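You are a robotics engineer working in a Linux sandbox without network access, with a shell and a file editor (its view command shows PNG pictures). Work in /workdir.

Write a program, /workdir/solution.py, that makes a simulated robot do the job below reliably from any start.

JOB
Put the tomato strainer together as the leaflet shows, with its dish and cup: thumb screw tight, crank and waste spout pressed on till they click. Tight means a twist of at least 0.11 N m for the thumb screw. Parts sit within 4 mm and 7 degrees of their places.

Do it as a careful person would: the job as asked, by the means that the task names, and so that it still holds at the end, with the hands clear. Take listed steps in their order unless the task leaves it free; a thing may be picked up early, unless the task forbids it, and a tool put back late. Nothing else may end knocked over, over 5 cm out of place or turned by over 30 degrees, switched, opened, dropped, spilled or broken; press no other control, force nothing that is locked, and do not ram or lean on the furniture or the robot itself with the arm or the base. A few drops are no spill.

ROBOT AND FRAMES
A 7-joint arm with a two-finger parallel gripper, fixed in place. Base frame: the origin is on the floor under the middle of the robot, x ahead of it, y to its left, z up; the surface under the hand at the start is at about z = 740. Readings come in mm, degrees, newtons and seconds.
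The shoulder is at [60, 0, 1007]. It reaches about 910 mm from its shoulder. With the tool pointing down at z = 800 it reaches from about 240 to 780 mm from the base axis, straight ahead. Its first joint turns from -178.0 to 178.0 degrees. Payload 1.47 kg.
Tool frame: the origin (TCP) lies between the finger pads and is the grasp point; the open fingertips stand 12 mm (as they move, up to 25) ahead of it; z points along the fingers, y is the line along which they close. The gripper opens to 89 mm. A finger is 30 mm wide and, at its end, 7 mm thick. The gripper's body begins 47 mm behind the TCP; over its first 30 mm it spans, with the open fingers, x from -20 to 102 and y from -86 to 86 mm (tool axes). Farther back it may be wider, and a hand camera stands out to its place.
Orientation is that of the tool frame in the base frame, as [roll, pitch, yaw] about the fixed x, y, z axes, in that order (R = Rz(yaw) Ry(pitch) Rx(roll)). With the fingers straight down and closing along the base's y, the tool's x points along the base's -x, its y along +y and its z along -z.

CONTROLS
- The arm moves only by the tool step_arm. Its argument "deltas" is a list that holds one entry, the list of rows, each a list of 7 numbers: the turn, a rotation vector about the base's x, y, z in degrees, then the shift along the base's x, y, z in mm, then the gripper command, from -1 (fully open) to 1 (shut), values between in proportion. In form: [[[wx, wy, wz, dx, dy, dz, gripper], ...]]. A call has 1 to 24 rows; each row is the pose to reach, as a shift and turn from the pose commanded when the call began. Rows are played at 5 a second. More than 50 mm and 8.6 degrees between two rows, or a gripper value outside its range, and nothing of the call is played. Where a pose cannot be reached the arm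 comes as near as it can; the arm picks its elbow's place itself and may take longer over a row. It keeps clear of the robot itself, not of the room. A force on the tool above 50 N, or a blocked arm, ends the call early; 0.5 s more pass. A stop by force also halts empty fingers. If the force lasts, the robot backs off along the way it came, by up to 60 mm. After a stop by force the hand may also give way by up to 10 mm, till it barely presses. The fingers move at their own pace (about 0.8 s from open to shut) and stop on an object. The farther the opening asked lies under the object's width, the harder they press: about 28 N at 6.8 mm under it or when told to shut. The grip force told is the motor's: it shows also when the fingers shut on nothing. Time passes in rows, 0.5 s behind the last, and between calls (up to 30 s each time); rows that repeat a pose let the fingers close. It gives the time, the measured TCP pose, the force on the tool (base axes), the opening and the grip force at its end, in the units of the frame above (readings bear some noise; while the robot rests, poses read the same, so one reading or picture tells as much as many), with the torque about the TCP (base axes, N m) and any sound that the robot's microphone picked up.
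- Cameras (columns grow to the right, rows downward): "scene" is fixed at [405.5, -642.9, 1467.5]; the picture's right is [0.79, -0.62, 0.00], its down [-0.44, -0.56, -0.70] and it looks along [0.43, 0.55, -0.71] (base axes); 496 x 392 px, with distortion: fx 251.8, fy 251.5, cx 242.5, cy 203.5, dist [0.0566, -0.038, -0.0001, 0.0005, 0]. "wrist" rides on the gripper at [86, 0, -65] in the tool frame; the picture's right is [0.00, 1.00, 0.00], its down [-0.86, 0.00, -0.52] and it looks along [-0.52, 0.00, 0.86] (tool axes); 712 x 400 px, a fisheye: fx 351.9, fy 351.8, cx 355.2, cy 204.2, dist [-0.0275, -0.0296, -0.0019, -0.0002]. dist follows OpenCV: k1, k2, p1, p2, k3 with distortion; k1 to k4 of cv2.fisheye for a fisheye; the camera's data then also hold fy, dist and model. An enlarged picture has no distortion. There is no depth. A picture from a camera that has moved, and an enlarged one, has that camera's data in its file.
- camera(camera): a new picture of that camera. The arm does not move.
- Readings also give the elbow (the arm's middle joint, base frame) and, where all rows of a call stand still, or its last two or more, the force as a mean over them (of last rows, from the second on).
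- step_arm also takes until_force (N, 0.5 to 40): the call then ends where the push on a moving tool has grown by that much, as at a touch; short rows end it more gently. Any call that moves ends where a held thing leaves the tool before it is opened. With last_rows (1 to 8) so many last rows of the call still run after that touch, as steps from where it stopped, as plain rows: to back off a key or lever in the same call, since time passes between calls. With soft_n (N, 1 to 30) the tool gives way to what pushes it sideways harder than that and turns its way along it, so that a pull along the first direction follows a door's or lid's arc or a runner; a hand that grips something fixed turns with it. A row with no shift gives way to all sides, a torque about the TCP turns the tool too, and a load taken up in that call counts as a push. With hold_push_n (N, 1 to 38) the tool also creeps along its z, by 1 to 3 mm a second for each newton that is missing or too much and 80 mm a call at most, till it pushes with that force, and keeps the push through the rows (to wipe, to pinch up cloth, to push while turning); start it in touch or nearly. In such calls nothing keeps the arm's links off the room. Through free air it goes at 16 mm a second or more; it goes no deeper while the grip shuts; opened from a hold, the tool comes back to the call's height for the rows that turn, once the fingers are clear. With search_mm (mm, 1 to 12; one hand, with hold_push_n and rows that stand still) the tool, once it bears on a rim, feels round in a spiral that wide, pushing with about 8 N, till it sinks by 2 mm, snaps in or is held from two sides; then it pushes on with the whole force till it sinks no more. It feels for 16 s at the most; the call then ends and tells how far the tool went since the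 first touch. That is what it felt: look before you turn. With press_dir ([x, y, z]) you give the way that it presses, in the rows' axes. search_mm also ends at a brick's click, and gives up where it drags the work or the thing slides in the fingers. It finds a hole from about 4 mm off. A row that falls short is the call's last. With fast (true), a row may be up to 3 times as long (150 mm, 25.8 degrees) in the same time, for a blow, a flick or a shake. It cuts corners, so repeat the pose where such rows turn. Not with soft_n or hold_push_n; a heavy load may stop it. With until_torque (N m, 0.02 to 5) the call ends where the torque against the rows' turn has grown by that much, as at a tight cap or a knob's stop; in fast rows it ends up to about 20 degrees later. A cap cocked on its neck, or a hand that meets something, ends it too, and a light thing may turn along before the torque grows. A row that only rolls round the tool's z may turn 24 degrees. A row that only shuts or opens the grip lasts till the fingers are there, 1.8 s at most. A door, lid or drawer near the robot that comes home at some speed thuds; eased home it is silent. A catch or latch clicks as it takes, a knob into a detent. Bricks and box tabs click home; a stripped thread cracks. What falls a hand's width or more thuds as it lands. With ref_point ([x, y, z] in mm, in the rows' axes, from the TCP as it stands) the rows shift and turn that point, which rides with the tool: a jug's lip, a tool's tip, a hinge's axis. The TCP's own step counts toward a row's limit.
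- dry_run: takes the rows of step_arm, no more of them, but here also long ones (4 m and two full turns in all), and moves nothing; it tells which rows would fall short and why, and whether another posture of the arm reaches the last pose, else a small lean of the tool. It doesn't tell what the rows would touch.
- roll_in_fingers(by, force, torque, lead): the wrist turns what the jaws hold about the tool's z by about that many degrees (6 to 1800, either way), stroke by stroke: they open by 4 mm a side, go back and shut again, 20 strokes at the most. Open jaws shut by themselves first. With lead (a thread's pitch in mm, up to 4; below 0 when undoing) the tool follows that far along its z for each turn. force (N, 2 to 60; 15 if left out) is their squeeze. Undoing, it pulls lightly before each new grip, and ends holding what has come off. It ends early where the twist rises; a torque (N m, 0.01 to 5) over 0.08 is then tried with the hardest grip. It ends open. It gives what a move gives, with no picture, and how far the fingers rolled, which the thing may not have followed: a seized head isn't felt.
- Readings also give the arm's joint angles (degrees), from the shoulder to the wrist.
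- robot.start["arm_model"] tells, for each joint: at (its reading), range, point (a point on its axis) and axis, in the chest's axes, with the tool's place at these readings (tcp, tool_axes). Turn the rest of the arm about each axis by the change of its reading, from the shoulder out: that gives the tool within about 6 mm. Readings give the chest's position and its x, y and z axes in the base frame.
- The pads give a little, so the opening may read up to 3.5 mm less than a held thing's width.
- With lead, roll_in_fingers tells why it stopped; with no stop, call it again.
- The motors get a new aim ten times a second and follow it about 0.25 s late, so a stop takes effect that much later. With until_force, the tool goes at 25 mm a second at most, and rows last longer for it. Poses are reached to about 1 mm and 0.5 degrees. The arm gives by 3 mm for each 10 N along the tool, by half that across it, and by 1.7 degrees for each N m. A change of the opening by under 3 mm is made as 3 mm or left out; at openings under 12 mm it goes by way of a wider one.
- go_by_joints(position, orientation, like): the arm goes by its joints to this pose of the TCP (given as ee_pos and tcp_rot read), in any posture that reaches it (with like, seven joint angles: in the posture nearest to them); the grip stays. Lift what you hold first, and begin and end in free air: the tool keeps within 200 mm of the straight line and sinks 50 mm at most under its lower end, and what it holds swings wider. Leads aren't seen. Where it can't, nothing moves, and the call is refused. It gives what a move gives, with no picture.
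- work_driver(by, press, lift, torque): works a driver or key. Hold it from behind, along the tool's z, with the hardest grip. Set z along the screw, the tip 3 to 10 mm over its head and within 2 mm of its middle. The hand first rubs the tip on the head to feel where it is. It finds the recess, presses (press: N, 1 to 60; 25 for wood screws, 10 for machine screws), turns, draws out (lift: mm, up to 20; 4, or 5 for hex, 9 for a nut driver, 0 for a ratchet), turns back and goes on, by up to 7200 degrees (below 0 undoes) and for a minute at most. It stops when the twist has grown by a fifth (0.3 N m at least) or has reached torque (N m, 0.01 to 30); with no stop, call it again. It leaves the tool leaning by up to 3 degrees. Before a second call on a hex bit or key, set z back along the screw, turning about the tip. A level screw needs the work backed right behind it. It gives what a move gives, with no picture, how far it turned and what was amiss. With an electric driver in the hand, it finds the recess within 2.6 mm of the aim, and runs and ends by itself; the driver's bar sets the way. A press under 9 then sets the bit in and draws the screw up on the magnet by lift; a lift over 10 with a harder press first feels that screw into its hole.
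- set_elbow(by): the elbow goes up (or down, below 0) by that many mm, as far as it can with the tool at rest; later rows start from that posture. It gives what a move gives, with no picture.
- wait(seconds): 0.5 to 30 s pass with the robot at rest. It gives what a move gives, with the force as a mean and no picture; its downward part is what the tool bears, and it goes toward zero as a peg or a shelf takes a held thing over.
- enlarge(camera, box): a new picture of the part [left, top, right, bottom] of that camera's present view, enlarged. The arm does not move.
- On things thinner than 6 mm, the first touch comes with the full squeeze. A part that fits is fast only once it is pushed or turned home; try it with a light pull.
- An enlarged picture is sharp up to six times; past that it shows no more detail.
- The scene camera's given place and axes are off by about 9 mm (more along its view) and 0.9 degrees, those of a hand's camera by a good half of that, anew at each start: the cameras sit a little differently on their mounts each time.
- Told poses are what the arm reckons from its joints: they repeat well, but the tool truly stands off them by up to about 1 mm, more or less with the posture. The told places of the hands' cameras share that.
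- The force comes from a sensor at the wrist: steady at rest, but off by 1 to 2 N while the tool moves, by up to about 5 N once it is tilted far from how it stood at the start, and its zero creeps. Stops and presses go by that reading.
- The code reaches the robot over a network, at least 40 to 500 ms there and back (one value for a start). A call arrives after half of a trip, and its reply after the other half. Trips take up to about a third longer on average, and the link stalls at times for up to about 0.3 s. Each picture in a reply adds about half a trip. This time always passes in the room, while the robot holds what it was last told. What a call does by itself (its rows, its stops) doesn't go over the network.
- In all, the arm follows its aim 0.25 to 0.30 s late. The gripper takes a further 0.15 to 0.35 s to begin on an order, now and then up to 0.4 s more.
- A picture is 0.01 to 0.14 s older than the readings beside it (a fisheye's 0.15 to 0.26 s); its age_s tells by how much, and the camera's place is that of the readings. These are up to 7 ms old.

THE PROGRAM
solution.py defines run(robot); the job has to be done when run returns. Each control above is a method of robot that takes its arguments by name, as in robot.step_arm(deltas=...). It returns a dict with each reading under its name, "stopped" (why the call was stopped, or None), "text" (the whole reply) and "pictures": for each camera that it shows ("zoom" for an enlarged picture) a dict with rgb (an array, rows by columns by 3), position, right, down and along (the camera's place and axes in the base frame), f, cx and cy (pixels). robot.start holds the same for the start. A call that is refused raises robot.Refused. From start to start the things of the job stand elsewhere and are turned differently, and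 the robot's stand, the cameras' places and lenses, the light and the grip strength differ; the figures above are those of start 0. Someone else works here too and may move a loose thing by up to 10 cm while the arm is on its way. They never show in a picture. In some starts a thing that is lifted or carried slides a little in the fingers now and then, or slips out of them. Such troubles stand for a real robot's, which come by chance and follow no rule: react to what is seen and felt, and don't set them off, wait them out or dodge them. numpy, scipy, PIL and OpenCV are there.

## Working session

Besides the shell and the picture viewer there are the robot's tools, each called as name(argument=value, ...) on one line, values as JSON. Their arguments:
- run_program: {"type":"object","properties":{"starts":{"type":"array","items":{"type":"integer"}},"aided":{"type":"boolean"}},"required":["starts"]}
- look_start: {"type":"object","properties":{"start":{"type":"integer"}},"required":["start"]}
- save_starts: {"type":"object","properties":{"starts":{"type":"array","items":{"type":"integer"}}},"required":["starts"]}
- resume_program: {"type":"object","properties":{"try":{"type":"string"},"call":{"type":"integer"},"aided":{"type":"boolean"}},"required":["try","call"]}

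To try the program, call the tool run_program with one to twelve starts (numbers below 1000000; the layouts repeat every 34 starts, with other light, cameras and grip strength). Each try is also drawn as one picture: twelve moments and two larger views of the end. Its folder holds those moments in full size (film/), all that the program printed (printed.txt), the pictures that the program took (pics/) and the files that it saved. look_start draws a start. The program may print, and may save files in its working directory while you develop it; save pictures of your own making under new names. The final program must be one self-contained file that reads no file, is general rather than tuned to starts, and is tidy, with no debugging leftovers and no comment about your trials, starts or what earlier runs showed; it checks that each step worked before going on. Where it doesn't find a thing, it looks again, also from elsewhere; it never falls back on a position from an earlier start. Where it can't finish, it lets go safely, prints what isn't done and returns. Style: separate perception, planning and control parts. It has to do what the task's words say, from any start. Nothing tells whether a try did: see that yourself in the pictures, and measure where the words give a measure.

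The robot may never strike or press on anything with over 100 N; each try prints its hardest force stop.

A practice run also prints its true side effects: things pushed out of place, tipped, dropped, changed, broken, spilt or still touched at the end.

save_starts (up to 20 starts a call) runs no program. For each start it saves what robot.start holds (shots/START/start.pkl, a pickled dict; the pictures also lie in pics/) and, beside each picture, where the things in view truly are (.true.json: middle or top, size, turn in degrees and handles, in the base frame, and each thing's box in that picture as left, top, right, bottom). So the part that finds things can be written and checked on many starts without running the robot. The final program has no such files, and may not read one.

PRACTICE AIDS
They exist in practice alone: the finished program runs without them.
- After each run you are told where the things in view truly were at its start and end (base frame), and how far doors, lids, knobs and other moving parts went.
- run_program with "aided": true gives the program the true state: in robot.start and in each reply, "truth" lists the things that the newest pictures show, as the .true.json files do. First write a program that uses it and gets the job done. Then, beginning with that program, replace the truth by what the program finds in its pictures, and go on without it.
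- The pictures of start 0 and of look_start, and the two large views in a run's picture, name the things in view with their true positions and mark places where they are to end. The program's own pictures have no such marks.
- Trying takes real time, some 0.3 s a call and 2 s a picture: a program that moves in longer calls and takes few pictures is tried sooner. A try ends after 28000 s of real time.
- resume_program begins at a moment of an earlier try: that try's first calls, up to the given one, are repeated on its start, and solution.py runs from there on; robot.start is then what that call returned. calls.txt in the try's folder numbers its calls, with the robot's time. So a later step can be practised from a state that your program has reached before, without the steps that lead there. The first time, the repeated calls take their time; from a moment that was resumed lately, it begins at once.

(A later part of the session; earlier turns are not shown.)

View /workdir/tmp/m.png

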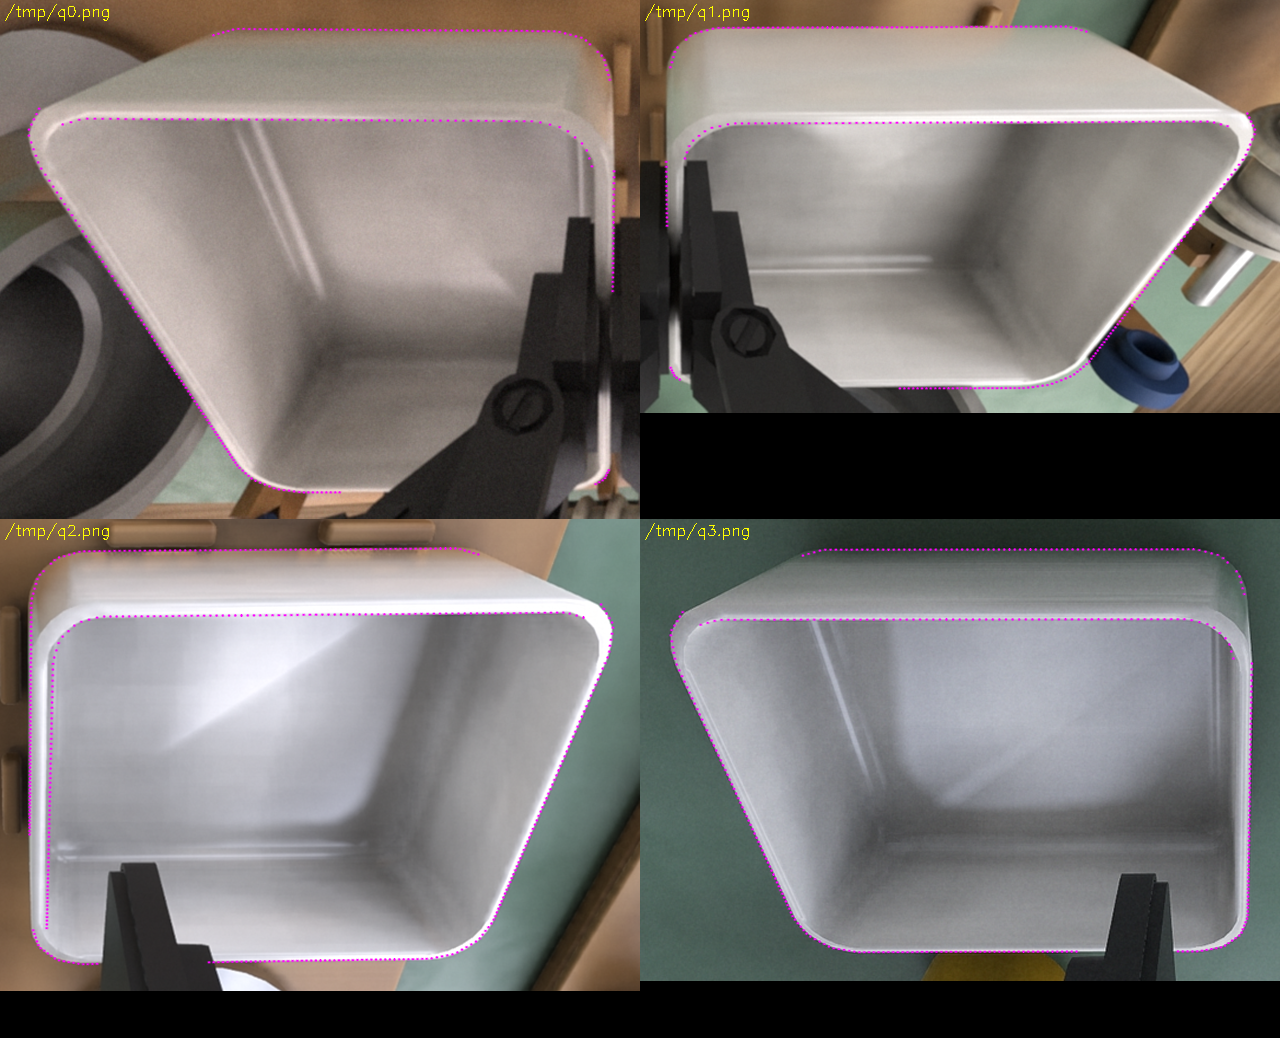

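```bash
cd /workdir && cat build.sh && wc -l src/*
```

```text
#!/bin/bash
# usage: build.sh [extra files appended]
cd /workdir; cat src/*.py "$@" > solution.py; python3 -m py_compile solution.py
   116 src/00_head.py
   215 src/10_shapes.py
    87 src/15_parts.py
   143 src/17_arm.py
   117 src/18_steps.py
   190 src/20_view.py
   279 src/25_find.py
    61 src/30_paths.py
    91 src/32_room.py
   110 src/33_route.py
   211 src/35_plan.py
    87 src/40_arm.py
    56 src/45_eyes.py
   208 src/50_hand.py
   395 src/60_job.py
  2366 total
```

```bash
cd /workdir && cat src/00_head.py src/10_shapes.py src/15_parts.py
```

```text
"""Puts the tomato strainer together as its leaflet shows.

Order of work: dish, cup, auger, screen, thumb screw, bushing, crank, spout,
hopper, plunger.  Lengths are in mm, angles in degrees, poses are 4x4 matrices
in the robot's base frame.

Parts of this file: geometry, models, perception, planning, control, the job.
"""
from collections import Counter
from contextlib import contextmanager, suppress
from functools import lru_cache
from itertools import product
from operator import itemgetter

import cv2
import numpy as np
from scipy.ndimage import gaussian_filter1d
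from scipy.sparse.csgraph import dijkstra
from scipy.spatial.transform import Rotation


# =============================================================================
# Geometry
# =============================================================================

X, Y, Z = np.eye(3)


def unit(v):
    v = np.asarray(v, float)
    return v / np.maximum(np.linalg.norm(v, axis=-1, keepdims=True), 1e-12)


def norm(v):
    return float(np.linalg.norm(v))


def rot(vector):
    """Rotation matrix of a rotation vector in degrees."""
    return Rotation.from_rotvec(np.array(vector, float), degrees=True).as_matrix()


def rotvec(matrix):
    return Rotation.from_matrix(matrix).as_rotvec(degrees=True)


def roll_pitch_yaw(matrix):
    yaw = heading(matrix[:, 0])
    pitch = float(np.degrees(np.arctan2(-matrix[2, 0], np.hypot(*matrix[:2, 0]))))
    return [heading((rot(Y * -pitch) @ rot(Z * -yaw) @ matrix)[1:, 1]), pitch, yaw]


def pose(position=(0, 0, 0), axes=None):
    T = np.eye(4)
    T[:3, 3] = position
    if axes is not None:
        T[:3, :3] = axes
    return T


def inverse(T):
    return pose(-T[:3, :3].T @ T[:3, 3], T[:3, :3].T)


def apply(T, points):
    return np.asarray(points, float) @ T[:3, :3].T + T[:3, 3]


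def shifted(T, shift):
    return pose(T[:3, 3] + shift, T[:3, :3])


def turned(T, vector, about):
    """T turned by a rotation vector about the given point."""
    R = rot(vector)
    return pose(np.asarray(about) - R @ about, R) @ T


def axes_from(z, x):
    """Axes with the given z, and with x as near as can be to the given one."""
    z = unit(z)
    y = unit(np.cross(z, x))
    return np.column_stack([np.cross(y, z), y, z])


def bearing(degrees):
    """Level unit vector with that heading."""
    return rot(Z * degrees)[:, 0]


def heading(v):
    return float(np.degrees(np.arctan2(v[1], v[0])))


def angle_between(a, b):
    return float(np.degrees(np.arccos(np.clip(unit(a) @ unit(b), -1, 1))))


def shortest_turn(a, b):
    """Rotation vector that takes direction a to direction b."""
    return unit(np.cross(a, b)) * angle_between(a, b)


def turn_between(A, B):
    """The angle between two poses' axes."""
    return float(np.degrees(np.arccos(np.clip((np.trace(A[:3, :3].T @ B[:3, :3]) - 1) / 2, -1, 1))))


def is_near(A, B, distance, angle):
    return norm((A - B)[:3, 3]) <= distance and turn_between(A, B) <= angle


def wrapped(degrees):
    return (degrees + 180) % 360 - 180


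# =============================================================================
# Models: solids, the parts, the stand
# =============================================================================

class Lathe:
    """Solid of revolution about its z; profile is a closed list of (r, z)."""

    def __init__(self, colour, profile, place=None, smooth=()):
        self.colour = colour
        self.profile = np.array(profile, float)
        self.place = pose() if place is None else place
        self.faces = [(a, b) for a, b in zip(self.profile, np.roll(self.profile, -1, 0))
                      if a[0] > 0 or b[0] > 0]
        self.creases = [p for i, p in enumerate(self.profile) if p[0] > 0 and i not in smooth]

    @staticmethod
    def ring(r, z, count):
        a = np.arange(count) * 2 * np.pi / count
        return np.column_stack([r * np.cos(a), r * np.sin(a), np.full(count, z)])

    def edges(self, eye, spacing):
        """Points and tangents of the creases, and of the outline seen from the eye."""
        points, tangents = [], []
        for r, z in self.creases:
            ring = self.ring(r, z, max(10, int(2 * np.pi * r / spacing)))
            points.append(ring)
            tangents.append(np.cross(Z, ring))
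        for (r0, z0), (r1, z1) in self.faces:
            if z1 - z0 < 1:
                continue
            cosine = (r0 + (r1 - r0) / (z1 - z0) * (eye[2] - z0)) / max(np.hypot(*eye[:2]), 1e-6)
            if abs(cosine) >= 1:
                continue
            for side in (-1, 1):
                out = bearing(heading(eye) + side * np.degrees(np.arccos(cosine)))
                line = sample_line(r0 * out + z0 * Z, r1 * out + z1 * Z, spacing / 2)
                points.append(line[0])
                tangents.append(line[1])
        return np.vstack(points), np.vstack(tangents)

    def hides(self, points, rays):
        hidden = np.zeros(len(points), bool)
        p, d = points[:, :2], rays[:, :2]
        with np.errstate(divide='ignore', invalid='ignore'):
            for (r0, z0), (r1, z1) in self.faces:
                if z0 == z1:
                    s = (z0 - points[:, 2]) / rays[:, 2]
                    r = np.linalg.norm(p + d * s[:, None], axis=1)
                    hidden |= (s > 0) & (r > min(r0, r1)) & (r < max(r0, r1))
                    continue
                slope = (r1 - r0) / (z1 - z0)
                r, dr = r0 + slope * (points[:, 2] - z0), slope * rays[:, 2]
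                a, b, c = (d * d).sum(1) - dr * dr, (p * d).sum(1) - r * dr, (p * p).sum(1) - r * r
                root = np.sqrt(b * b - a * c)
                for s in ((-b - root) / a, (-b + root) / a):
                    z = points[:, 2] + s * rays[:, 2]
                    hidden |= (s > 0) & (z > min(z0, z1)) & (z < max(z0, z1))
        return hidden

    def lumps(self):
        """Point sets whose convex hulls make up the solid's outer form."""
        return [np.vstack([self.ring(*a, 20), self.ring(*b, 20)]) for a, b in self.faces if b[1] > a[1]]

    def distance(self, points):
        """Distance of points from the surface, below zero inside."""
        flat = np.column_stack([np.hypot(points[:, 0], points[:, 1]), points[:, 2]])
        nearest = np.full(len(points), np.inf)
        inside = np.zeros(len(points), bool)
        for a, b in self.faces:
            t = np.clip((flat - a) @ (b - a) / ((b - a) @ (b - a)), 0, 1)
            nearest = np.minimum(nearest, np.linalg.norm(flat - a - t[:, None] * (b - a), axis=1))
            if a[1] != b[1]:
                t = (flat[:, 1] - a[1]) / (b[1] - a[1])
                inside ^= (t >= 0) & (t < 1) & (flat[:, 0] < a[0] + t * (b[0] - a[0]))
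        return np.where(inside, -nearest, nearest)


class Block:
    """Box between two corners, with its upright edges rounded; with a wall, an open tray."""
    FOOT = 1.7  # how far a tray's rounded foot seems to stand in

    def __init__(self, colour, low, high, place=None, corner=0.0, wall=0.0):
        self.colour, self.corner, self.wall = colour, corner, wall
        low, high = np.array(low, float), np.array(high, float)
        self.half = (high - low) / 2
        self.place = (pose() if place is None else place) @ pose((low + high) / 2)

    def loop(self, z, inset=0.0):
        radius = max(self.corner - inset, 0.0)
        arc = (0, 30, 60, 90) if radius else (0,)
        reach = self.half * (1, 1, 0) - (radius + inset) * (X + Y)
        return np.array([reach * np.sign(bearing(q + 45)) + radius * bearing(q + a) + z * Z
                         for q in (0, 90, 180, 270) for a in arc])

    def edges(self, eye, spacing):
        top, bottom = self.loop(self.half[2]), self.loop(-self.half[2])
        lines = [] if self.corner else list(zip(top, bottom))
        if self.wall:
            inner, foot = self.loop(self.half[2], self.wall), self.loop(self.FOOT - self.half[2], self.FOOT)
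            for i in range(len(top)):
                faces_eye = np.cross(top[i] - top[i - 1], Z) @ (eye - top[i]) > 0
                lines += [(loop[i - 1], loop[i]) for loop in ((inner, foot) if faces_eye else (top,))]
        else:
            lines += [(loop[i - 1], loop[i]) for loop in (top, bottom) for i in range(len(top))]
        points, tangents = zip(*(sample_line(a, b, spacing) for a, b in lines))
        return np.vstack(points), np.vstack(tangents)

    def hides(self, points, rays):
        half = self.half - 0.3 * self.corner * (X + Y) - (0, 0, self.FOOT * bool(self.wall))
        with np.errstate(divide='ignore', invalid='ignore'):
            a, b = (-half - points) / rays, (half - points) / rays
            enter, leave = np.minimum(a, b).max(1), np.maximum(a, b).min(1)
            hidden = leave > np.maximum(enter, 0)
            if self.wall:
                hidden &= (points + rays * np.maximum(enter, 0)[:, None])[:, 2] < half[2] - 1
        return hidden

    def lumps(self):
        return [np.vstack([self.loop(self.half[2]), self.loop(-self.half[2], self.wall)])]

    def distance(self, points):
        q = np.abs(points[:, :2]) - self.half[:2] + self.corner
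        side = np.linalg.norm(np.maximum(q, 0), axis=1) + np.minimum(q.max(1), 0) - self.corner
        q = np.column_stack([side, np.abs(points[:, 2]) - self.half[2]])
        outer = np.linalg.norm(np.maximum(q, 0), axis=1) + np.minimum(q.max(1), 0)
        if not self.wall:
            return outer
        return np.maximum(outer, np.minimum(-side - self.wall, points[:, 2] + self.half[2] - self.wall))


class Coil:
    """Round bead wound about z; stations lists (z, outer radius) for each half turn."""

    def __init__(self, colour, stations, bead):
        self.colour, self.bead, self.place = colour, bead, pose()
        stations = np.array(stations, float)
        steps = np.arange(len(stations))
        t = np.arange(0, steps[-1] + 1e-6, 1 / 18)
        r = np.interp(t, steps, stations[:, 1]) - bead
        self.path = np.column_stack([r * np.cos(np.pi * t), -r * np.sin(np.pi * t),
                                     np.interp(t, steps, stations[:, 0])])

    def edges(self, eye, spacing):
        tangents = np.gradient(self.path, axis=0)
        out = self.bead * unit(np.cross(tangents, eye - self.path))
        return np.vstack([self.path + out, self.path - out]), np.vstack([tangents, tangents])

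    def hides(self, points, rays):
        along = rays @ self.path.T - (points * rays).sum(1)[:, None]
        square = (points ** 2).sum(1)[:, None] + (self.path ** 2).sum(1) - 2 * points @ self.path.T
        return ((along > 0) & (square - along ** 2 < (0.9 * self.bead) ** 2)).any(1)

    def lumps(self):
        ball = self.bead * np.vstack([np.eye(3), -np.eye(3)])
        return [(self.path[i:i + 7:3, None] + ball).reshape(-1, 3) for i in range(0, len(self.path) - 1, 6)]

    def distance(self, points):
        return np.linalg.norm(points[:, None] - self.path[::3], axis=2).min(1) - self.bead


def sample_line(a, b, spacing):
    count = max(1, int(norm(b - a) / spacing))
    t = (np.arange(count)[:, None] + 0.5) / count
    return a + t * (b - a), np.tile(b - a, (count, 1))


class Shape:
    """A thing made of solids, whose edges are known to within exact_to."""

    def __init__(self, *solids, exact_to=0.45):
        self.solids, self.exact_to = solids, exact_to
        self.lumps = [(s.colour, apply(s.place, lump)) for s in solids for lump in s.lumps()]
        self.points = np.vstack([lump for _, lump in self.lumps])
        self.lump_centres = np.array([lump.mean(0) for _, lump in self.lumps])
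        self.round = not any(isinstance(s, Block) for s in solids)
        self.centre = (self.points.min(0) + self.points.max(0)) / 2
        self.radius = float(np.linalg.norm(self.points - self.centre, axis=1).max())

    def edges(self, T, eye, spacing):
        """Points and tangents, in the base frame, of the edges that the eye sees."""
        points, tangents = [], []
        for solid in self.solids:
            place = T @ solid.place
            p, t = solid.edges(apply(inverse(place), eye), spacing)
            points.append(apply(place, p))
            tangents.append(unit(t) @ place[:3, :3].T)
        points, tangents = np.vstack(points), np.vstack(tangents)
        seen = ~self.hides(T, points, eye)
        return points[seen], tangents[seen]

    def hides(self, T, points, eye):
        """Which of the points the thing, at T, hides from the eye."""
        rays = unit(eye - points)
        hidden = np.zeros(len(points), bool)
        for solid in self.solids:
            place = T @ solid.place
            hidden |= solid.hides(apply(inverse(place), points + 0.8 * rays), rays @ place[:3, :3])
        return hidden

    def skin(self, spacing):
        """Points all over the outer form, about that far apart."""
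        points = []
        for _, lump in self.lumps:
            a, b = np.split(lump, 2)
            loops = [a + t * (b - a) for t in np.linspace(0, 1, int(norm(b[0] - a[0]) / spacing) + 2)]
            for loop in loops + [(loop + loop.mean(0)) / 2 for loop in (a, b)]:
                for p, q in zip(loop, np.roll(loop, -1, 0)):
                    points.append(np.linspace(p, q, int(norm(q - p) / spacing) + 1, endpoint=False))
        points = np.vstack(points)
        return points[np.unique(np.round(points / (0.5 * spacing)), axis=0, return_index=True)[1]]

    def distance(self, T, points):
        return np.min([s.distance(apply(inverse(T @ s.place), points)) for s in self.solids], axis=0)


def rod(colour, *outline, **more):
    """Solid lathe from its outer (r, z) points, by rising z."""
    return Lathe(colour, [*outline, (0, outline[-1][1]), (0, outline[0][1])], **more)


# The stand's frame lies on the table under the throat; its x points to the spout.
AXIS_HEIGHT = 104.8
BARREL = pose((0, 0, AXIS_HEIGHT), axes_from(X, -Z))
BOARD_TOP, THROAT_TOP, BOSS_TOP = 12.0, 154.8, 144.8
REAR_X, BOSS_X, MOUTH_X = -40.0, 63.0, 75.0

STAND = Shape(
    Block('wood', (-59.8, -69.9, 0), (257.8, 69.9, BOARD_TOP), corner=2),
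    Lathe('pale', [(26.9, -37.5), (26.9, 46), (31.4, 50), (31.4, MOUTH_X), (27.1, MOUTH_X), (25.4, 72.5), (25.4, 50),
                   (21.9, 50), (19.9, 47.6), (19.9, -30), (10.3, -30), (10.3, -38), (11.8, REAR_X), (22.8, REAR_X)], BARREL),
    Lathe('pale', [(24, 114), (24, THROAT_TOP), (20.4, THROAT_TOP), (18.4, 152.5), (18.4, 114)], smooth=(0, 4)),
    Lathe('pale', [(8, 132), (8, BOSS_TOP), (4.6, BOSS_TOP), (3.1, 143.1), (3.1, 132)], pose((BOSS_X, 0, 0)), smooth=(0, 4)),
    rod('pale', (40, BOARD_TOP), (40, 18.8)),
    Block('pale', (-18, -13, 15), (18, 13, 82), corner=3),
    *(rod('pale', (4.4, BOARD_TOP), (4.4, 13.5), place=pose((x, y, 0)), smooth=(0,))
      for x in (-48, 246) for y in (-58, 58)))

SHAPES = {
    'stand': STAND,
    'leaflet': Shape(*(Block('pale', (x, -1, 0), (x + 105, 1, 282), pose((0, 96.5 * side, 0), rot(X * 20 * side)))
                       for x in (-210, -105, 0, 105) for side in (-1, 1))),
    'rest': Shape(*(Block('wood', (x, -32, 0), (x + 111, 32, 10)) for x in np.arange(5) * 111 - 277.5)),
    'dish': Shape(Block('pale', (-44.9, -53.9, 0), (44.9, 53.9, 42), corner=10.5, wall=3.8)),
    'cup': Shape(Lathe('yellow', [(25, 0), (28, 52), (24.9, 52), (22, 3), (0, 3), (0, 0)], smooth=(3,))),
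    'auger': Shape(rod('pale', (3, 0), (4.9, 2), (4.9, 42)),
                   rod('pale', (19, 42), (19, 45.6), (11, 45.6), (11, 147), (4.1, 226.8), smooth=(2, 3)),
                   Coil('pale', [(50.9, 19), (62.8, 19), (74.7, 19), (86.6, 19), (98.5, 19), (110.5, 19),
                                  (121.9, 18.1), (130, 16.4), (138, 16.4), (146, 16.4), (154.1, 15.5),
                                  (162.1, 14.6), (170.2, 13.6), (178.2, 12.7), (186.3, 11.7), (194.3, 10.8),
                                  (202.3, 9.8), (210.3, 8.9), (218.4, 8)], 2.95)),
    'screen': Shape(Lathe('pale', [(22.9, 0), (24.9, 2), (24.9, 9), (22.8, 9), (22.8, 17), (24.9, 17), (24.9, 29),
                                   (21.6, 29), (13, 96), (13, 108), (11.4, 110), (9, 110), (17.6, 0)])),
    'screw': Shape(rod('pale', (2, 0), (2.8, 1), (2.8, 19.7), smooth=(1,)),
                   rod('black', (4.9, 19.7), (4.9, 24), (12.2, 24), (12.2, 36.5), (10.7, 38))),
    'bushing': Shape(Lathe('blue', [(8.3, 0), (9.8, 1.8), (9.8, 9), (16, 9), (16, 21), (5.4, 21), (5.4, 2), (7, 0)])),
    'crank': Shape(Lathe('pale', [(11, 0), (11, 25), (0, 25), (0, 18), (5.4, 18), (5.4, 1.8), (7.3, 0)], smooth=(3, 4)),
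                   Block('pale', (8.5, -7, 18.35), (73.6, 7, 25)),
                   rod('orange', (7.8, 25), (11, 32), (11, 66), (6.9, 72), place=pose((68, 0, 0)), smooth=(1, 2))),
    'spout': Shape(Lathe('orange', [(18, 0), (18, 50), (14.3, 50), (9, 12), (13.4, 12), (13.4, 2.2), (15.1, 0)])),
    'hopper': Shape(Lathe('pale', [(18, 0), (18, 15), (24, 15), (24, 26.6), (58.4, 68.7), (58.4, 88), (53.7, 88),
                                    (53.7, 69), (20.3, 29), (14.6, 26), (14.6, 0)], smooth=(7, 8, 9)), exact_to=0.75),
    'plunger': Shape(rod('orange', (13.5, 0), (13.5, 29), (19.5, 29), (19.5, 34.2), (11, 40.2), (11, 111.5),
                         (15.9, 119), (15.9, 123.5), (10.8, 128.5), smooth=(1, 4, 5))),
    'block': Shape(Block('wood', (-56, -30, 0), (56, 30, 24)),
                   Lathe('wood', [(3.6, 23), (3.6, 24), (3.5, 24), (3.5, 23)], pose((-37, 0, 0)), smooth=(0, 1, 3)),
                   Lathe('wood', [(14.4, 23), (14.4, 24), (14.3, 24), (14.3, 23)], pose((31, 0, 0)), smooth=(0, 1, 3))),
}


# The colour by which each thing is first picked out, and the middle of that patch.
MARKS = {'stand': ('wood', (115, 0, 12)), 'leaflet': ('pale', (0, 0, 90)), 'rest': ('wood', (0, 0, 10)),
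         'block': ('wood', (0, 0, 15)), 'dish': ('pale', (0, 0, 21)), 'cup': ('yellow', (0, 0, 26)),
         'auger': ('pale', (0, 0, 115)), 'screen': ('pale', (0, 0, 45)), 'screw': ('black', (0, 0, 30)),
         'bushing': ('blue', (0, 0, 12)), 'crank': ('orange', (68, 0, 48)), 'spout': ('orange', (0, 0, 25)),
         'hopper': ('pale', (0, 0, 65)), 'plunger': ('orange', (0, 0, 62))}

TABLE, CRADLE = 740.0, 786.0


def on_table(name, T):
    """T lifted or lowered till the thing touches the table."""
    return shifted(T, Z * (TABLE - apply(T, SHAPES[name].points)[:, 2].min()))


def resting(name, tilt):
    """A thing on the table, its z tilted from upright about its x."""
    return on_table(name, pose(axes=rot(X * tilt)))


# How things may lie on a level surface (tilts from upright); the first way is the handiest.
TILTS = {'dish': (0, 180), 'cup': (0, 86.7, 180), 'auger': (90, 95.8), 'screen': (98.6, 90, 0),
         'screw': (90, 180), 'bushing': (90, 180, 0), 'crank': (-90, 90), 'spout': (90, 0, 180),
         'hopper': (0, 59.5, 180), 'plunger': (0, 92.3, 180)}
CRADLED = ('auger', 'screen', 'bushing', 'spout')


def attitudes(name):
    """All ways that a thing may lie, the one in which it is laid out first."""
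    cradled = [pose(Z * CRADLE, rot(X * 90))] if name in CRADLED else []
    return cradled + [resting(name, tilt) for tilt in TILTS.get(name, (0,))]
```

```bash
cd /workdir && cat src/60_job.py
```

```text
# =============================================================================
# Control: handling the parts
# =============================================================================

class Fitter:
    """Takes parts up and fits them."""
    # Sideways shifts (mm) for the tries at a seat.
    NUDGES = ((0, 0), (0, 0), (1.3, 0), (-1.3, 0), (0, 1.3), (0, -1.3))

    def __init__(self, robot):
        self.arm, self.room = Arm(robot), Room()
        self.scout = Scout(self.arm, self.room)
        self.planner = self.scout.planner
        self.grip = None
        self.clicked = set()

    def home(self, name, stand=None):
        """Where a part belongs.  The spout follows the screen, which hangs a little in the barrel."""
        places = self.room.places
        home = places['stand'] @ SEATS[name].home
        if name == 'spout':
            home = places['screen'] @ pose(Z * apply(inverse(places['screen']), home[:3, 3])[2])
        return home if stand is None else stand @ inverse(places['stand']) @ home

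    def way_out(self, name):
        return self.room.places['stand'][:3, :3] @ SEATS[name].out

    def offsets(self, name, T):
        """How far a pose stands out of the part's seat, how far to its side, and its tilt from it."""
        home, out = self.home(name), self.way_out(name)
        shift = apply(T, SEATS[name].borne) - apply(home, SEATS[name].borne)
        tilt = angle_between(T[:3, 2], home[:3, 2])
        if name == 'dish':
            tilt = max(tilt, min(angle_between(T[:3, 0], side * home[:3, 0]) for side in (1, -1)))
        return shift @ out, norm(shift - (shift @ out) * out), tilt

    def is_on_its_way(self, name, T):
        """Whether a part at T is in its seat's mouth, so that it can only move along the way in."""
        out, aside, tilt = self.offsets(name, T)
        return abs(SEATS[name].out[2]) < 0.5 and out < SEATS[name].lead - 8 and aside < 8 and tilt < 12

    def find(self, name, last):
        """Looks for a lost part.  One that was last on its way in may have stayed there, or gone home."""
        out, aside, _ = self.offsets(name, last)
        self.scout.search(name, last, [last, self.home(name)] if aside < 15 and out < SEATS[name].lead + 5 else [])

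    def take(self, name):
        """Grips a part, and lifts it unless it is in its seat's mouth."""
        arm, room = self.arm, self.room
        self.planner.seat_costs.clear()
        tool = None
        for _ in range(4):
            previous = tool
            _, plan = self.planner.grasp(name, room.places[name], self.home(name), near=previous)
            if plan is None:
                loose = [other for other in room.places if other in SEATS and other != name and not self.is_home(other)]
                other = self.planner.hindrance(name, self.home(name), loose)
                raise Hemmed(name, other) if other else Missing(f'there is no way to grip the {name}', room.places[name])
            grip, tool = plan
            if previous is not None and is_near(tool, previous, 20, 20):
                break
            arm.opening = grip.opening
            self.scout.go(grip.drawn_back(tool, HOVER))
            self.scout.inspect(name)
        arm.opening, close = grip.opening, grip.drawn_back(tool, 8)
        arm.settle(grip.drawn_back(tool, HOVER - 15))
        arm.follow(path_through([arm.tool, close], 5) + path_through([close, tool], 2), until_force=4)
        if is_near(arm.tool, tool, 3.5, 5):
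            arm.grip(grip.squeeze)
        if not arm.is_holding or abs(arm.gap - grip.width) > 6:
            arm.grip(grip.opening)
            arm.move(grip.drawn_back(arm.tool, HOVER), stride=20)
            self.planner.failed_grasps.append(tool)
            raise Missing(f'the fingers missed the {name}', room.places[name])
        place = room.places.pop(name)
        room.load = name, shifted(inverse(arm.tool) @ place, -Y * (inverse(arm.tool) @ tool)[1, 3])
        self.grip = grip
        self.clicked.discard(name)
        if not self.is_on_its_way(name, place):
            arm.move(grip.drawn_back(arm.tool, 30 if arm.tool[2, 3] < CRADLE or name not in CRADLED else 45), stride=12)

    def let_go(self):
        """Opens the fingers and takes them away upwards."""
        name, held = self.room.load
        self.room.places[name], self.room.load = self.arm.tool @ held, None
        self.arm.grip(self.grip.release)
        self.arm.shift(Z * HOVER, stride=15)

    def lay_aside(self):
        """Puts the held part on the table, so that it can be gripped in a better way."""
        name, held = self.room.load
        tool = self.planner.laying(name, held, self.arm.tool[:3, 3], self.home(name), self.grip.opening)
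        self.scout.go(None if tool is None else shifted(tool, Z * 40))
        self.arm.move(shifted(tool, Z * 12), stride=4, until_force=3)
        self.arm.move(shifted(tool, -Z * 6), stride=1.2, until_force=2.5)
        self.scout.check_load()
        self.let_go()
        self.room.places[name] = on_table(name, self.room.places[name])

    def seating(self, name, stand=None, near=None):
        return self.planner.seating(name, self.room.load[1], self.home(name, stand), self.grip.release, near,
                                    least=0.3, bend=34)[1]

    def insert(self, name):
        """Brings the held part to its seat and pushes it home.  Returns whether it got there."""
        arm, scout, seat, out = self.arm, self.scout, SEATS[name], self.way_out(name)
        quality = scout.inspect_load()
        if self.is_on_its_way(name, arm.tool @ self.room.load[1]):
            if self.push_on(name):
                return True
            arm.shift(out * (seat.lead - self.offsets(name, arm.tool @ self.room.load[1])[0]), stride=4, until_force=20)
            arm.shift(above(out))
        tool = self.seating(name)
        if tool is None or not quality or self.grip.makeshift:
            return False
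        scout.go(shifted(tool, out * seat.lead + above(out)))
        stand = scout.stand_from_here(apply(self.home(name), seat.borne))
        across_way = axes_from(out, stand[:3, 1])[:, :2]
        for nudge in self.NUDGES:
            for _ in range(3):
                tool = self.seating(name, stand, near=tool)
                if tool is not None:
                    arm.settle(shifted(tool, out * seat.lead))
                    held = self.room.load[1]
                    quality = scout.inspect_load()
                if tool is None or not quality:
                    arm.shift(above(out))
                    return False
                if is_near(held, self.room.load[1], 3, 3):
                    break
            tool = shifted(tool @ held @ inverse(self.room.load[1]), across_way @ nudge)
            if self.push_home(name, tool, seat.lead):
                return True
            arm.move(shifted(tool, out * seat.lead), stride=5)
            scout.check_load()
        arm.shift(above(out))
        return False

    def push_on(self, name, turn=0.0):
        """Pushes a held part that is on its way in home from where it is, turned about that way."""
        tool = self.seating(name, near=self.arm.tool)
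        if tool is None or turn_between(tool, self.arm.tool) > 20:
            return False
        lead = max(self.offsets(name, self.arm.tool @ self.room.load[1])[0], 2)
        return self.push_home(name, turned(tool, self.way_out(name) * turn, self.home(name)[:3, 3]), lead)

    def push_home(self, name, tool, lead):
        """Goes the last lead mm to the tool pose, gently.  Returns whether the part is home, with its click."""
        arm, seat, out = self.arm, SEATS[name], self.way_out(name)
        rows = path_through([arm.tool, shifted(tool, out * lead)], 2, 2)
        for end, stride in seat.legs[1:]:
            if end < lead:
                rows += path_through([rows[-1], shifted(tool, out * end)], stride)
        arm.heard = ''
        try:
            arm.follow(rows, until_force=seat.push)
            self.scout.check_load()
            if (arm.tool - tool)[:3, 3] @ out > (6 if seat.snaps else 2.2):
                return False
            for _ in range(4):
                if seat.snaps and not arm.heard_click and arm.force @ out < 22:
                    arm.shift(-out * 3, stride=1, until_force=12)
            return arm.heard_click or not seat.snaps
        finally:
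            if arm.heard_click:
                self.clicked.add(name)

    def is_home(self, name):
        """Whether a part is in its seat.  One that has clicked on hangs from what it sits on, and may sag."""
        out, aside, tilt = self.offsets(name, self.room.places[name])
        return np.hypot(max(out, 0) if name == 'screw' else out, aside) < (6 if SEATS[name].snaps else 3) and tilt < 6

    def look_at_seat(self, name, lean):
        """A picture of a part at the stand, taken from the robot's side."""
        distance = 150 + 1.3 * SHAPES[name].radius
        self.scout.face(self.room.centre(name), distance, heading(self.room.places['stand'][:3, 1]), lean)
        return self.scout.picture_of(name)

    def measure(self, name, views):
        """Notes the place of a part at the stand."""
        quality, T = sight_seated(name, self.room.places[name], views)
        if quality > Scout.AGREED:
            self.room.places[name] = T
        return quality > Scout.AGREED

    def is_seated(self, name):
        """Looks at a part from here, if in doubt also from other sides, and tells whether it is in its seat."""
        views = [self.scout.picture_of(name)] if self.scout.sees(name) else []
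        seen = False
        for lean in (65, 20, None):
            seen = bool(views) and self.measure(name, views)
            if seen and self.is_home(name):
                return True
            if lean:
                views.append(self.look_at_seat(name, lean))
        if not seen:
            raise Missing(f'the {name} has not stayed in its place', self.room.places[name])
        return False

    def droop(self):
        return self.offsets('screen', self.room.places['screen'])[2]

    def measure_screen(self):
        self.measure('screen', [self.look_at_seat('screen', lean) for lean in (75, 20)])

    def set_screen(self, name):
        """Puts the screen in, and turns it till it hardly droops: only then does the thumb screw meet its groove."""
        if not self.place(name):
            return False
        if self.droop() > SCREEN_DROOP - 0.1:
            self.measure_screen()
        for _ in range(5):
            if self.droop() < SCREEN_DROOP:
                break
            self.take(name)
            self.scout.inspect_load()
            self.push_on(name, SCREEN_TURN)
            self.let_go()
            self.measure_screen()
        return self.is_home(name)

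    def tighten_screw(self, name):
        """Screws in the thumb screw that stands in its boss.  Returns whether it is tight."""
        if not self.place(name):
            return False
        arm, scout, home = self.arm, self.scout, self.home('screw')
        start = self.room.places['screw'][2, 3]
        tool = pose((*home[:2, 3], start + 27 + fingertip(24.5)), tool_axes(heading(home[:3, 3])))
        arm.opening = 40
        scout.go(shifted(tool, Z * 40))
        tool = shifted(tool, (self.home('screw', scout.stand_from_here(home[:3, 3])) - home)[:3, 3] * (1, 1, 0))
        arm.settle(shifted(tool, Z * 25))
        arm.move(tool, stride=3, until_force=4)
        stopped = 'the fingers do not get round it'
        if is_near(arm.tool, tool, 3, 3):
            for degrees in (1440, 1080, 720):
                stopped = arm.roll(degrees, SCREW_TWIST, SCREW_PITCH)
                if stopped:
                    break
        arm.grip(40)
        arm.shift(Z * HOVER)
        self.room.places['screw'] = shifted(home, -Z * SCREW_TRAVEL)
        if not self.measure('screw', [self.look_at_seat('screw', lean) for lean in (75, 40)]):
            raise Missing('the thumb screw is not in its boss', home)
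        return 'twist' in (stopped or '') and self.offsets('screw', self.room.places['screw'])[0] < 1.7 - SCREW_TRAVEL

    def hang_crank(self, name):
        """Sets the crank hanging straight down, by closing the fingers loosely round its handle."""
        arm, home = self.arm, self.home(name)
        if angle_between(self.room.places[name][:3, 0], home[:3, 0]) < 2:
            return True
        tool = self.planner.straightening(home)
        if tool is not None:
            arm.opening = 60
            self.scout.go(shifted(tool, Z * 90))
            arm.move(tool, stride=5, until_force=4)
            if is_near(arm.tool, tool, 4, 4):
                arm.grip(24)
                arm.grip(50)
            arm.shift(Z * 90)
        self.measure(name, [self.look_at_seat(name, 40)])
        return angle_between(self.room.places[name][:3, 0], home[:3, 0]) < 6

    def level_spout(self, name):
        """The screen droops again when the spout is pressed on.  A light push on the crank's hub raises both."""
        arm, out = self.arm, self.way_out('crank')
        tool = self.planner.pressing(apply(self.home('crank'), Z * 25), out)
        arm.opening = 0
        self.scout.go(None if tool is None else shifted(tool, Z * HOVER))
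        arm.move(tool, stride=6, until_force=4)
        if is_near(arm.tool, tool, 4, 4):
            arm.shift(-out * 27, stride=1, until_force=4)
            arm.move(tool, stride=4)
        arm.shift(Z * HOVER)
        self.measure(name, [self.look_at_seat(name, lean) for lean in (75, 20)])
        return norm(self.room.centre(name) - apply(self.room.places['stand'] @ SEATS[name].home, SHAPES[name].centre)) < 3.4

    def place(self, name):
        """Gets a part into its seat from wherever it is.  Returns whether it is there."""
        if not self.room.load:
            if self.is_home(name) and (name in self.clicked or not SEATS[name].snaps):
                return True
            if name == 'spout':
                self.measure_screen()
            self.take(name)
        if not self.insert(name):
            self.lay_aside()
            return False
        self.let_go()
        if name == 'crank':
            self.arm.rest(10)
            self.room.places[name] = pose(self.room.places[name][:3, 3], self.home(name)[:3, :3])
        return self.is_seated(name)

    def fit(self, name):
        return {'screen': self.set_screen, 'screw': self.tighten_screw}.get(name, self.place)(name)

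    def keep(self, name):
        """Sees to it that a part which was in its seat still is."""
        return (not self.room.load and self.is_home(name) and self.is_seated(name)) or self.fit(name)

    def clear_away(self, name):
        """Moves a part out of the way of the work.  Returns whether it is."""
        if not self.room.load:
            self.take(name)
        self.scout.inspect_load()
        self.lay_aside()
        self.scout.inspect(name)
        return not self.room.is_in_the_way(name)


# =============================================================================
# The job
# =============================================================================

class Job:
    # What has to be in its place for a part to go on.
    BEARERS = {'bushing': ('screen',), 'crank': ('screen', 'bushing'), 'spout': ('screen',), 'plunger': ('hopper',)}

    def __init__(self, robot):
        self.fitter = Fitter(robot)
        self.arm, self.room, self.scout = self.fitter.arm, self.fitter.room, self.fitter.scout
        self.done = []
        self.has_slipped = False

    def persist(self, action, name, tries=8):
        """Does something with a part, trying again after mishaps.  Returns whether it is done."""
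        fitter, last, vain_searches = self.fitter, self.room.places['stand'], 0
        for _ in range(tries):
            try:
                if name not in self.room.places and not self.room.load:
                    fitter.find(name, last)
                if action(name):
                    return True
                if action == fitter.fit:
                    self.look_again_at(self.BEARERS.get(name, ()))
            except (Mishap, self.arm.robot.Refused) as mishap:
                print(f'Trouble with the {name}: {mishap}.')
                self.has_slipped |= isinstance(mishap, Slipped)
                vain_searches += isinstance(mishap, Lost)
                if isinstance(mishap, Missing):
                    self.room.places.pop(name, None)
                    last = mishap.last
                if isinstance(mishap, Hemmed) and action != fitter.clear_away:
                    fitter.planner.kept_free.append(self.room.centre(name))
                    self.persist(fitter.clear_away, mishap.other)
            if vain_searches > 1 or (self.room.load and self.room.load[0] != name):
                break
        return False

    def look_again_at(self, names):
        for name in names:
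            if name in self.done and not self.room.load and not self.persist(self.fitter.keep, name):
                self.done.remove(name)

    def work(self):
        """Goes through the leaflet's steps, till one fails that the next depend on."""
        fitter = self.fitter
        finishing = {'crank': fitter.hang_crank, 'spout': fitter.level_spout}
        self.scout.survey()
        for name in SEATS:
            for other in ('plunger', 'hopper') if name in ('bushing', 'crank') else ():
                if self.room.is_in_the_way(other) and not self.room.load:
                    self.persist(fitter.clear_away, other)
            if self.room.load or not self.persist(fitter.fit, name):
                return
            if name not in finishing or self.persist(finishing[name], name, tries=3):
                self.done.append(name)
                print(f'The {name} is in its place.')
            if self.has_slipped:
                self.has_slipped = False
                self.look_again_at(other for other in ('dish', 'cup') if other != name)

    def empty_hand(self):
        if self.room.load:
            self.fitter.lay_aside()

    def withdraw(self):
        """Takes the hand clear; what it still holds is first set down right under it."""
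        if self.room.load:
            self.arm.shift(-Z * (self.arm.tool[2, 3] - TABLE), stride=4, until_force=3)
            self.fitter.let_go()
        self.arm.opening = FULL_OPENING
        self.scout.overlook((480, 0), 420)


def run(robot):
    job = Job(robot)
    for part in (job.work, job.empty_hand, job.withdraw):
        try:
            part()
        except Exception as error:  # whatever has gone wrong, the hand is still to be emptied and taken clear
            print(f'Stopped: {error}.')
    left = [name for name in SEATS if name not in job.done]
    print('Not done: ' + ', '.join(left) + '.' if left else 'The strainer is put together.')
```

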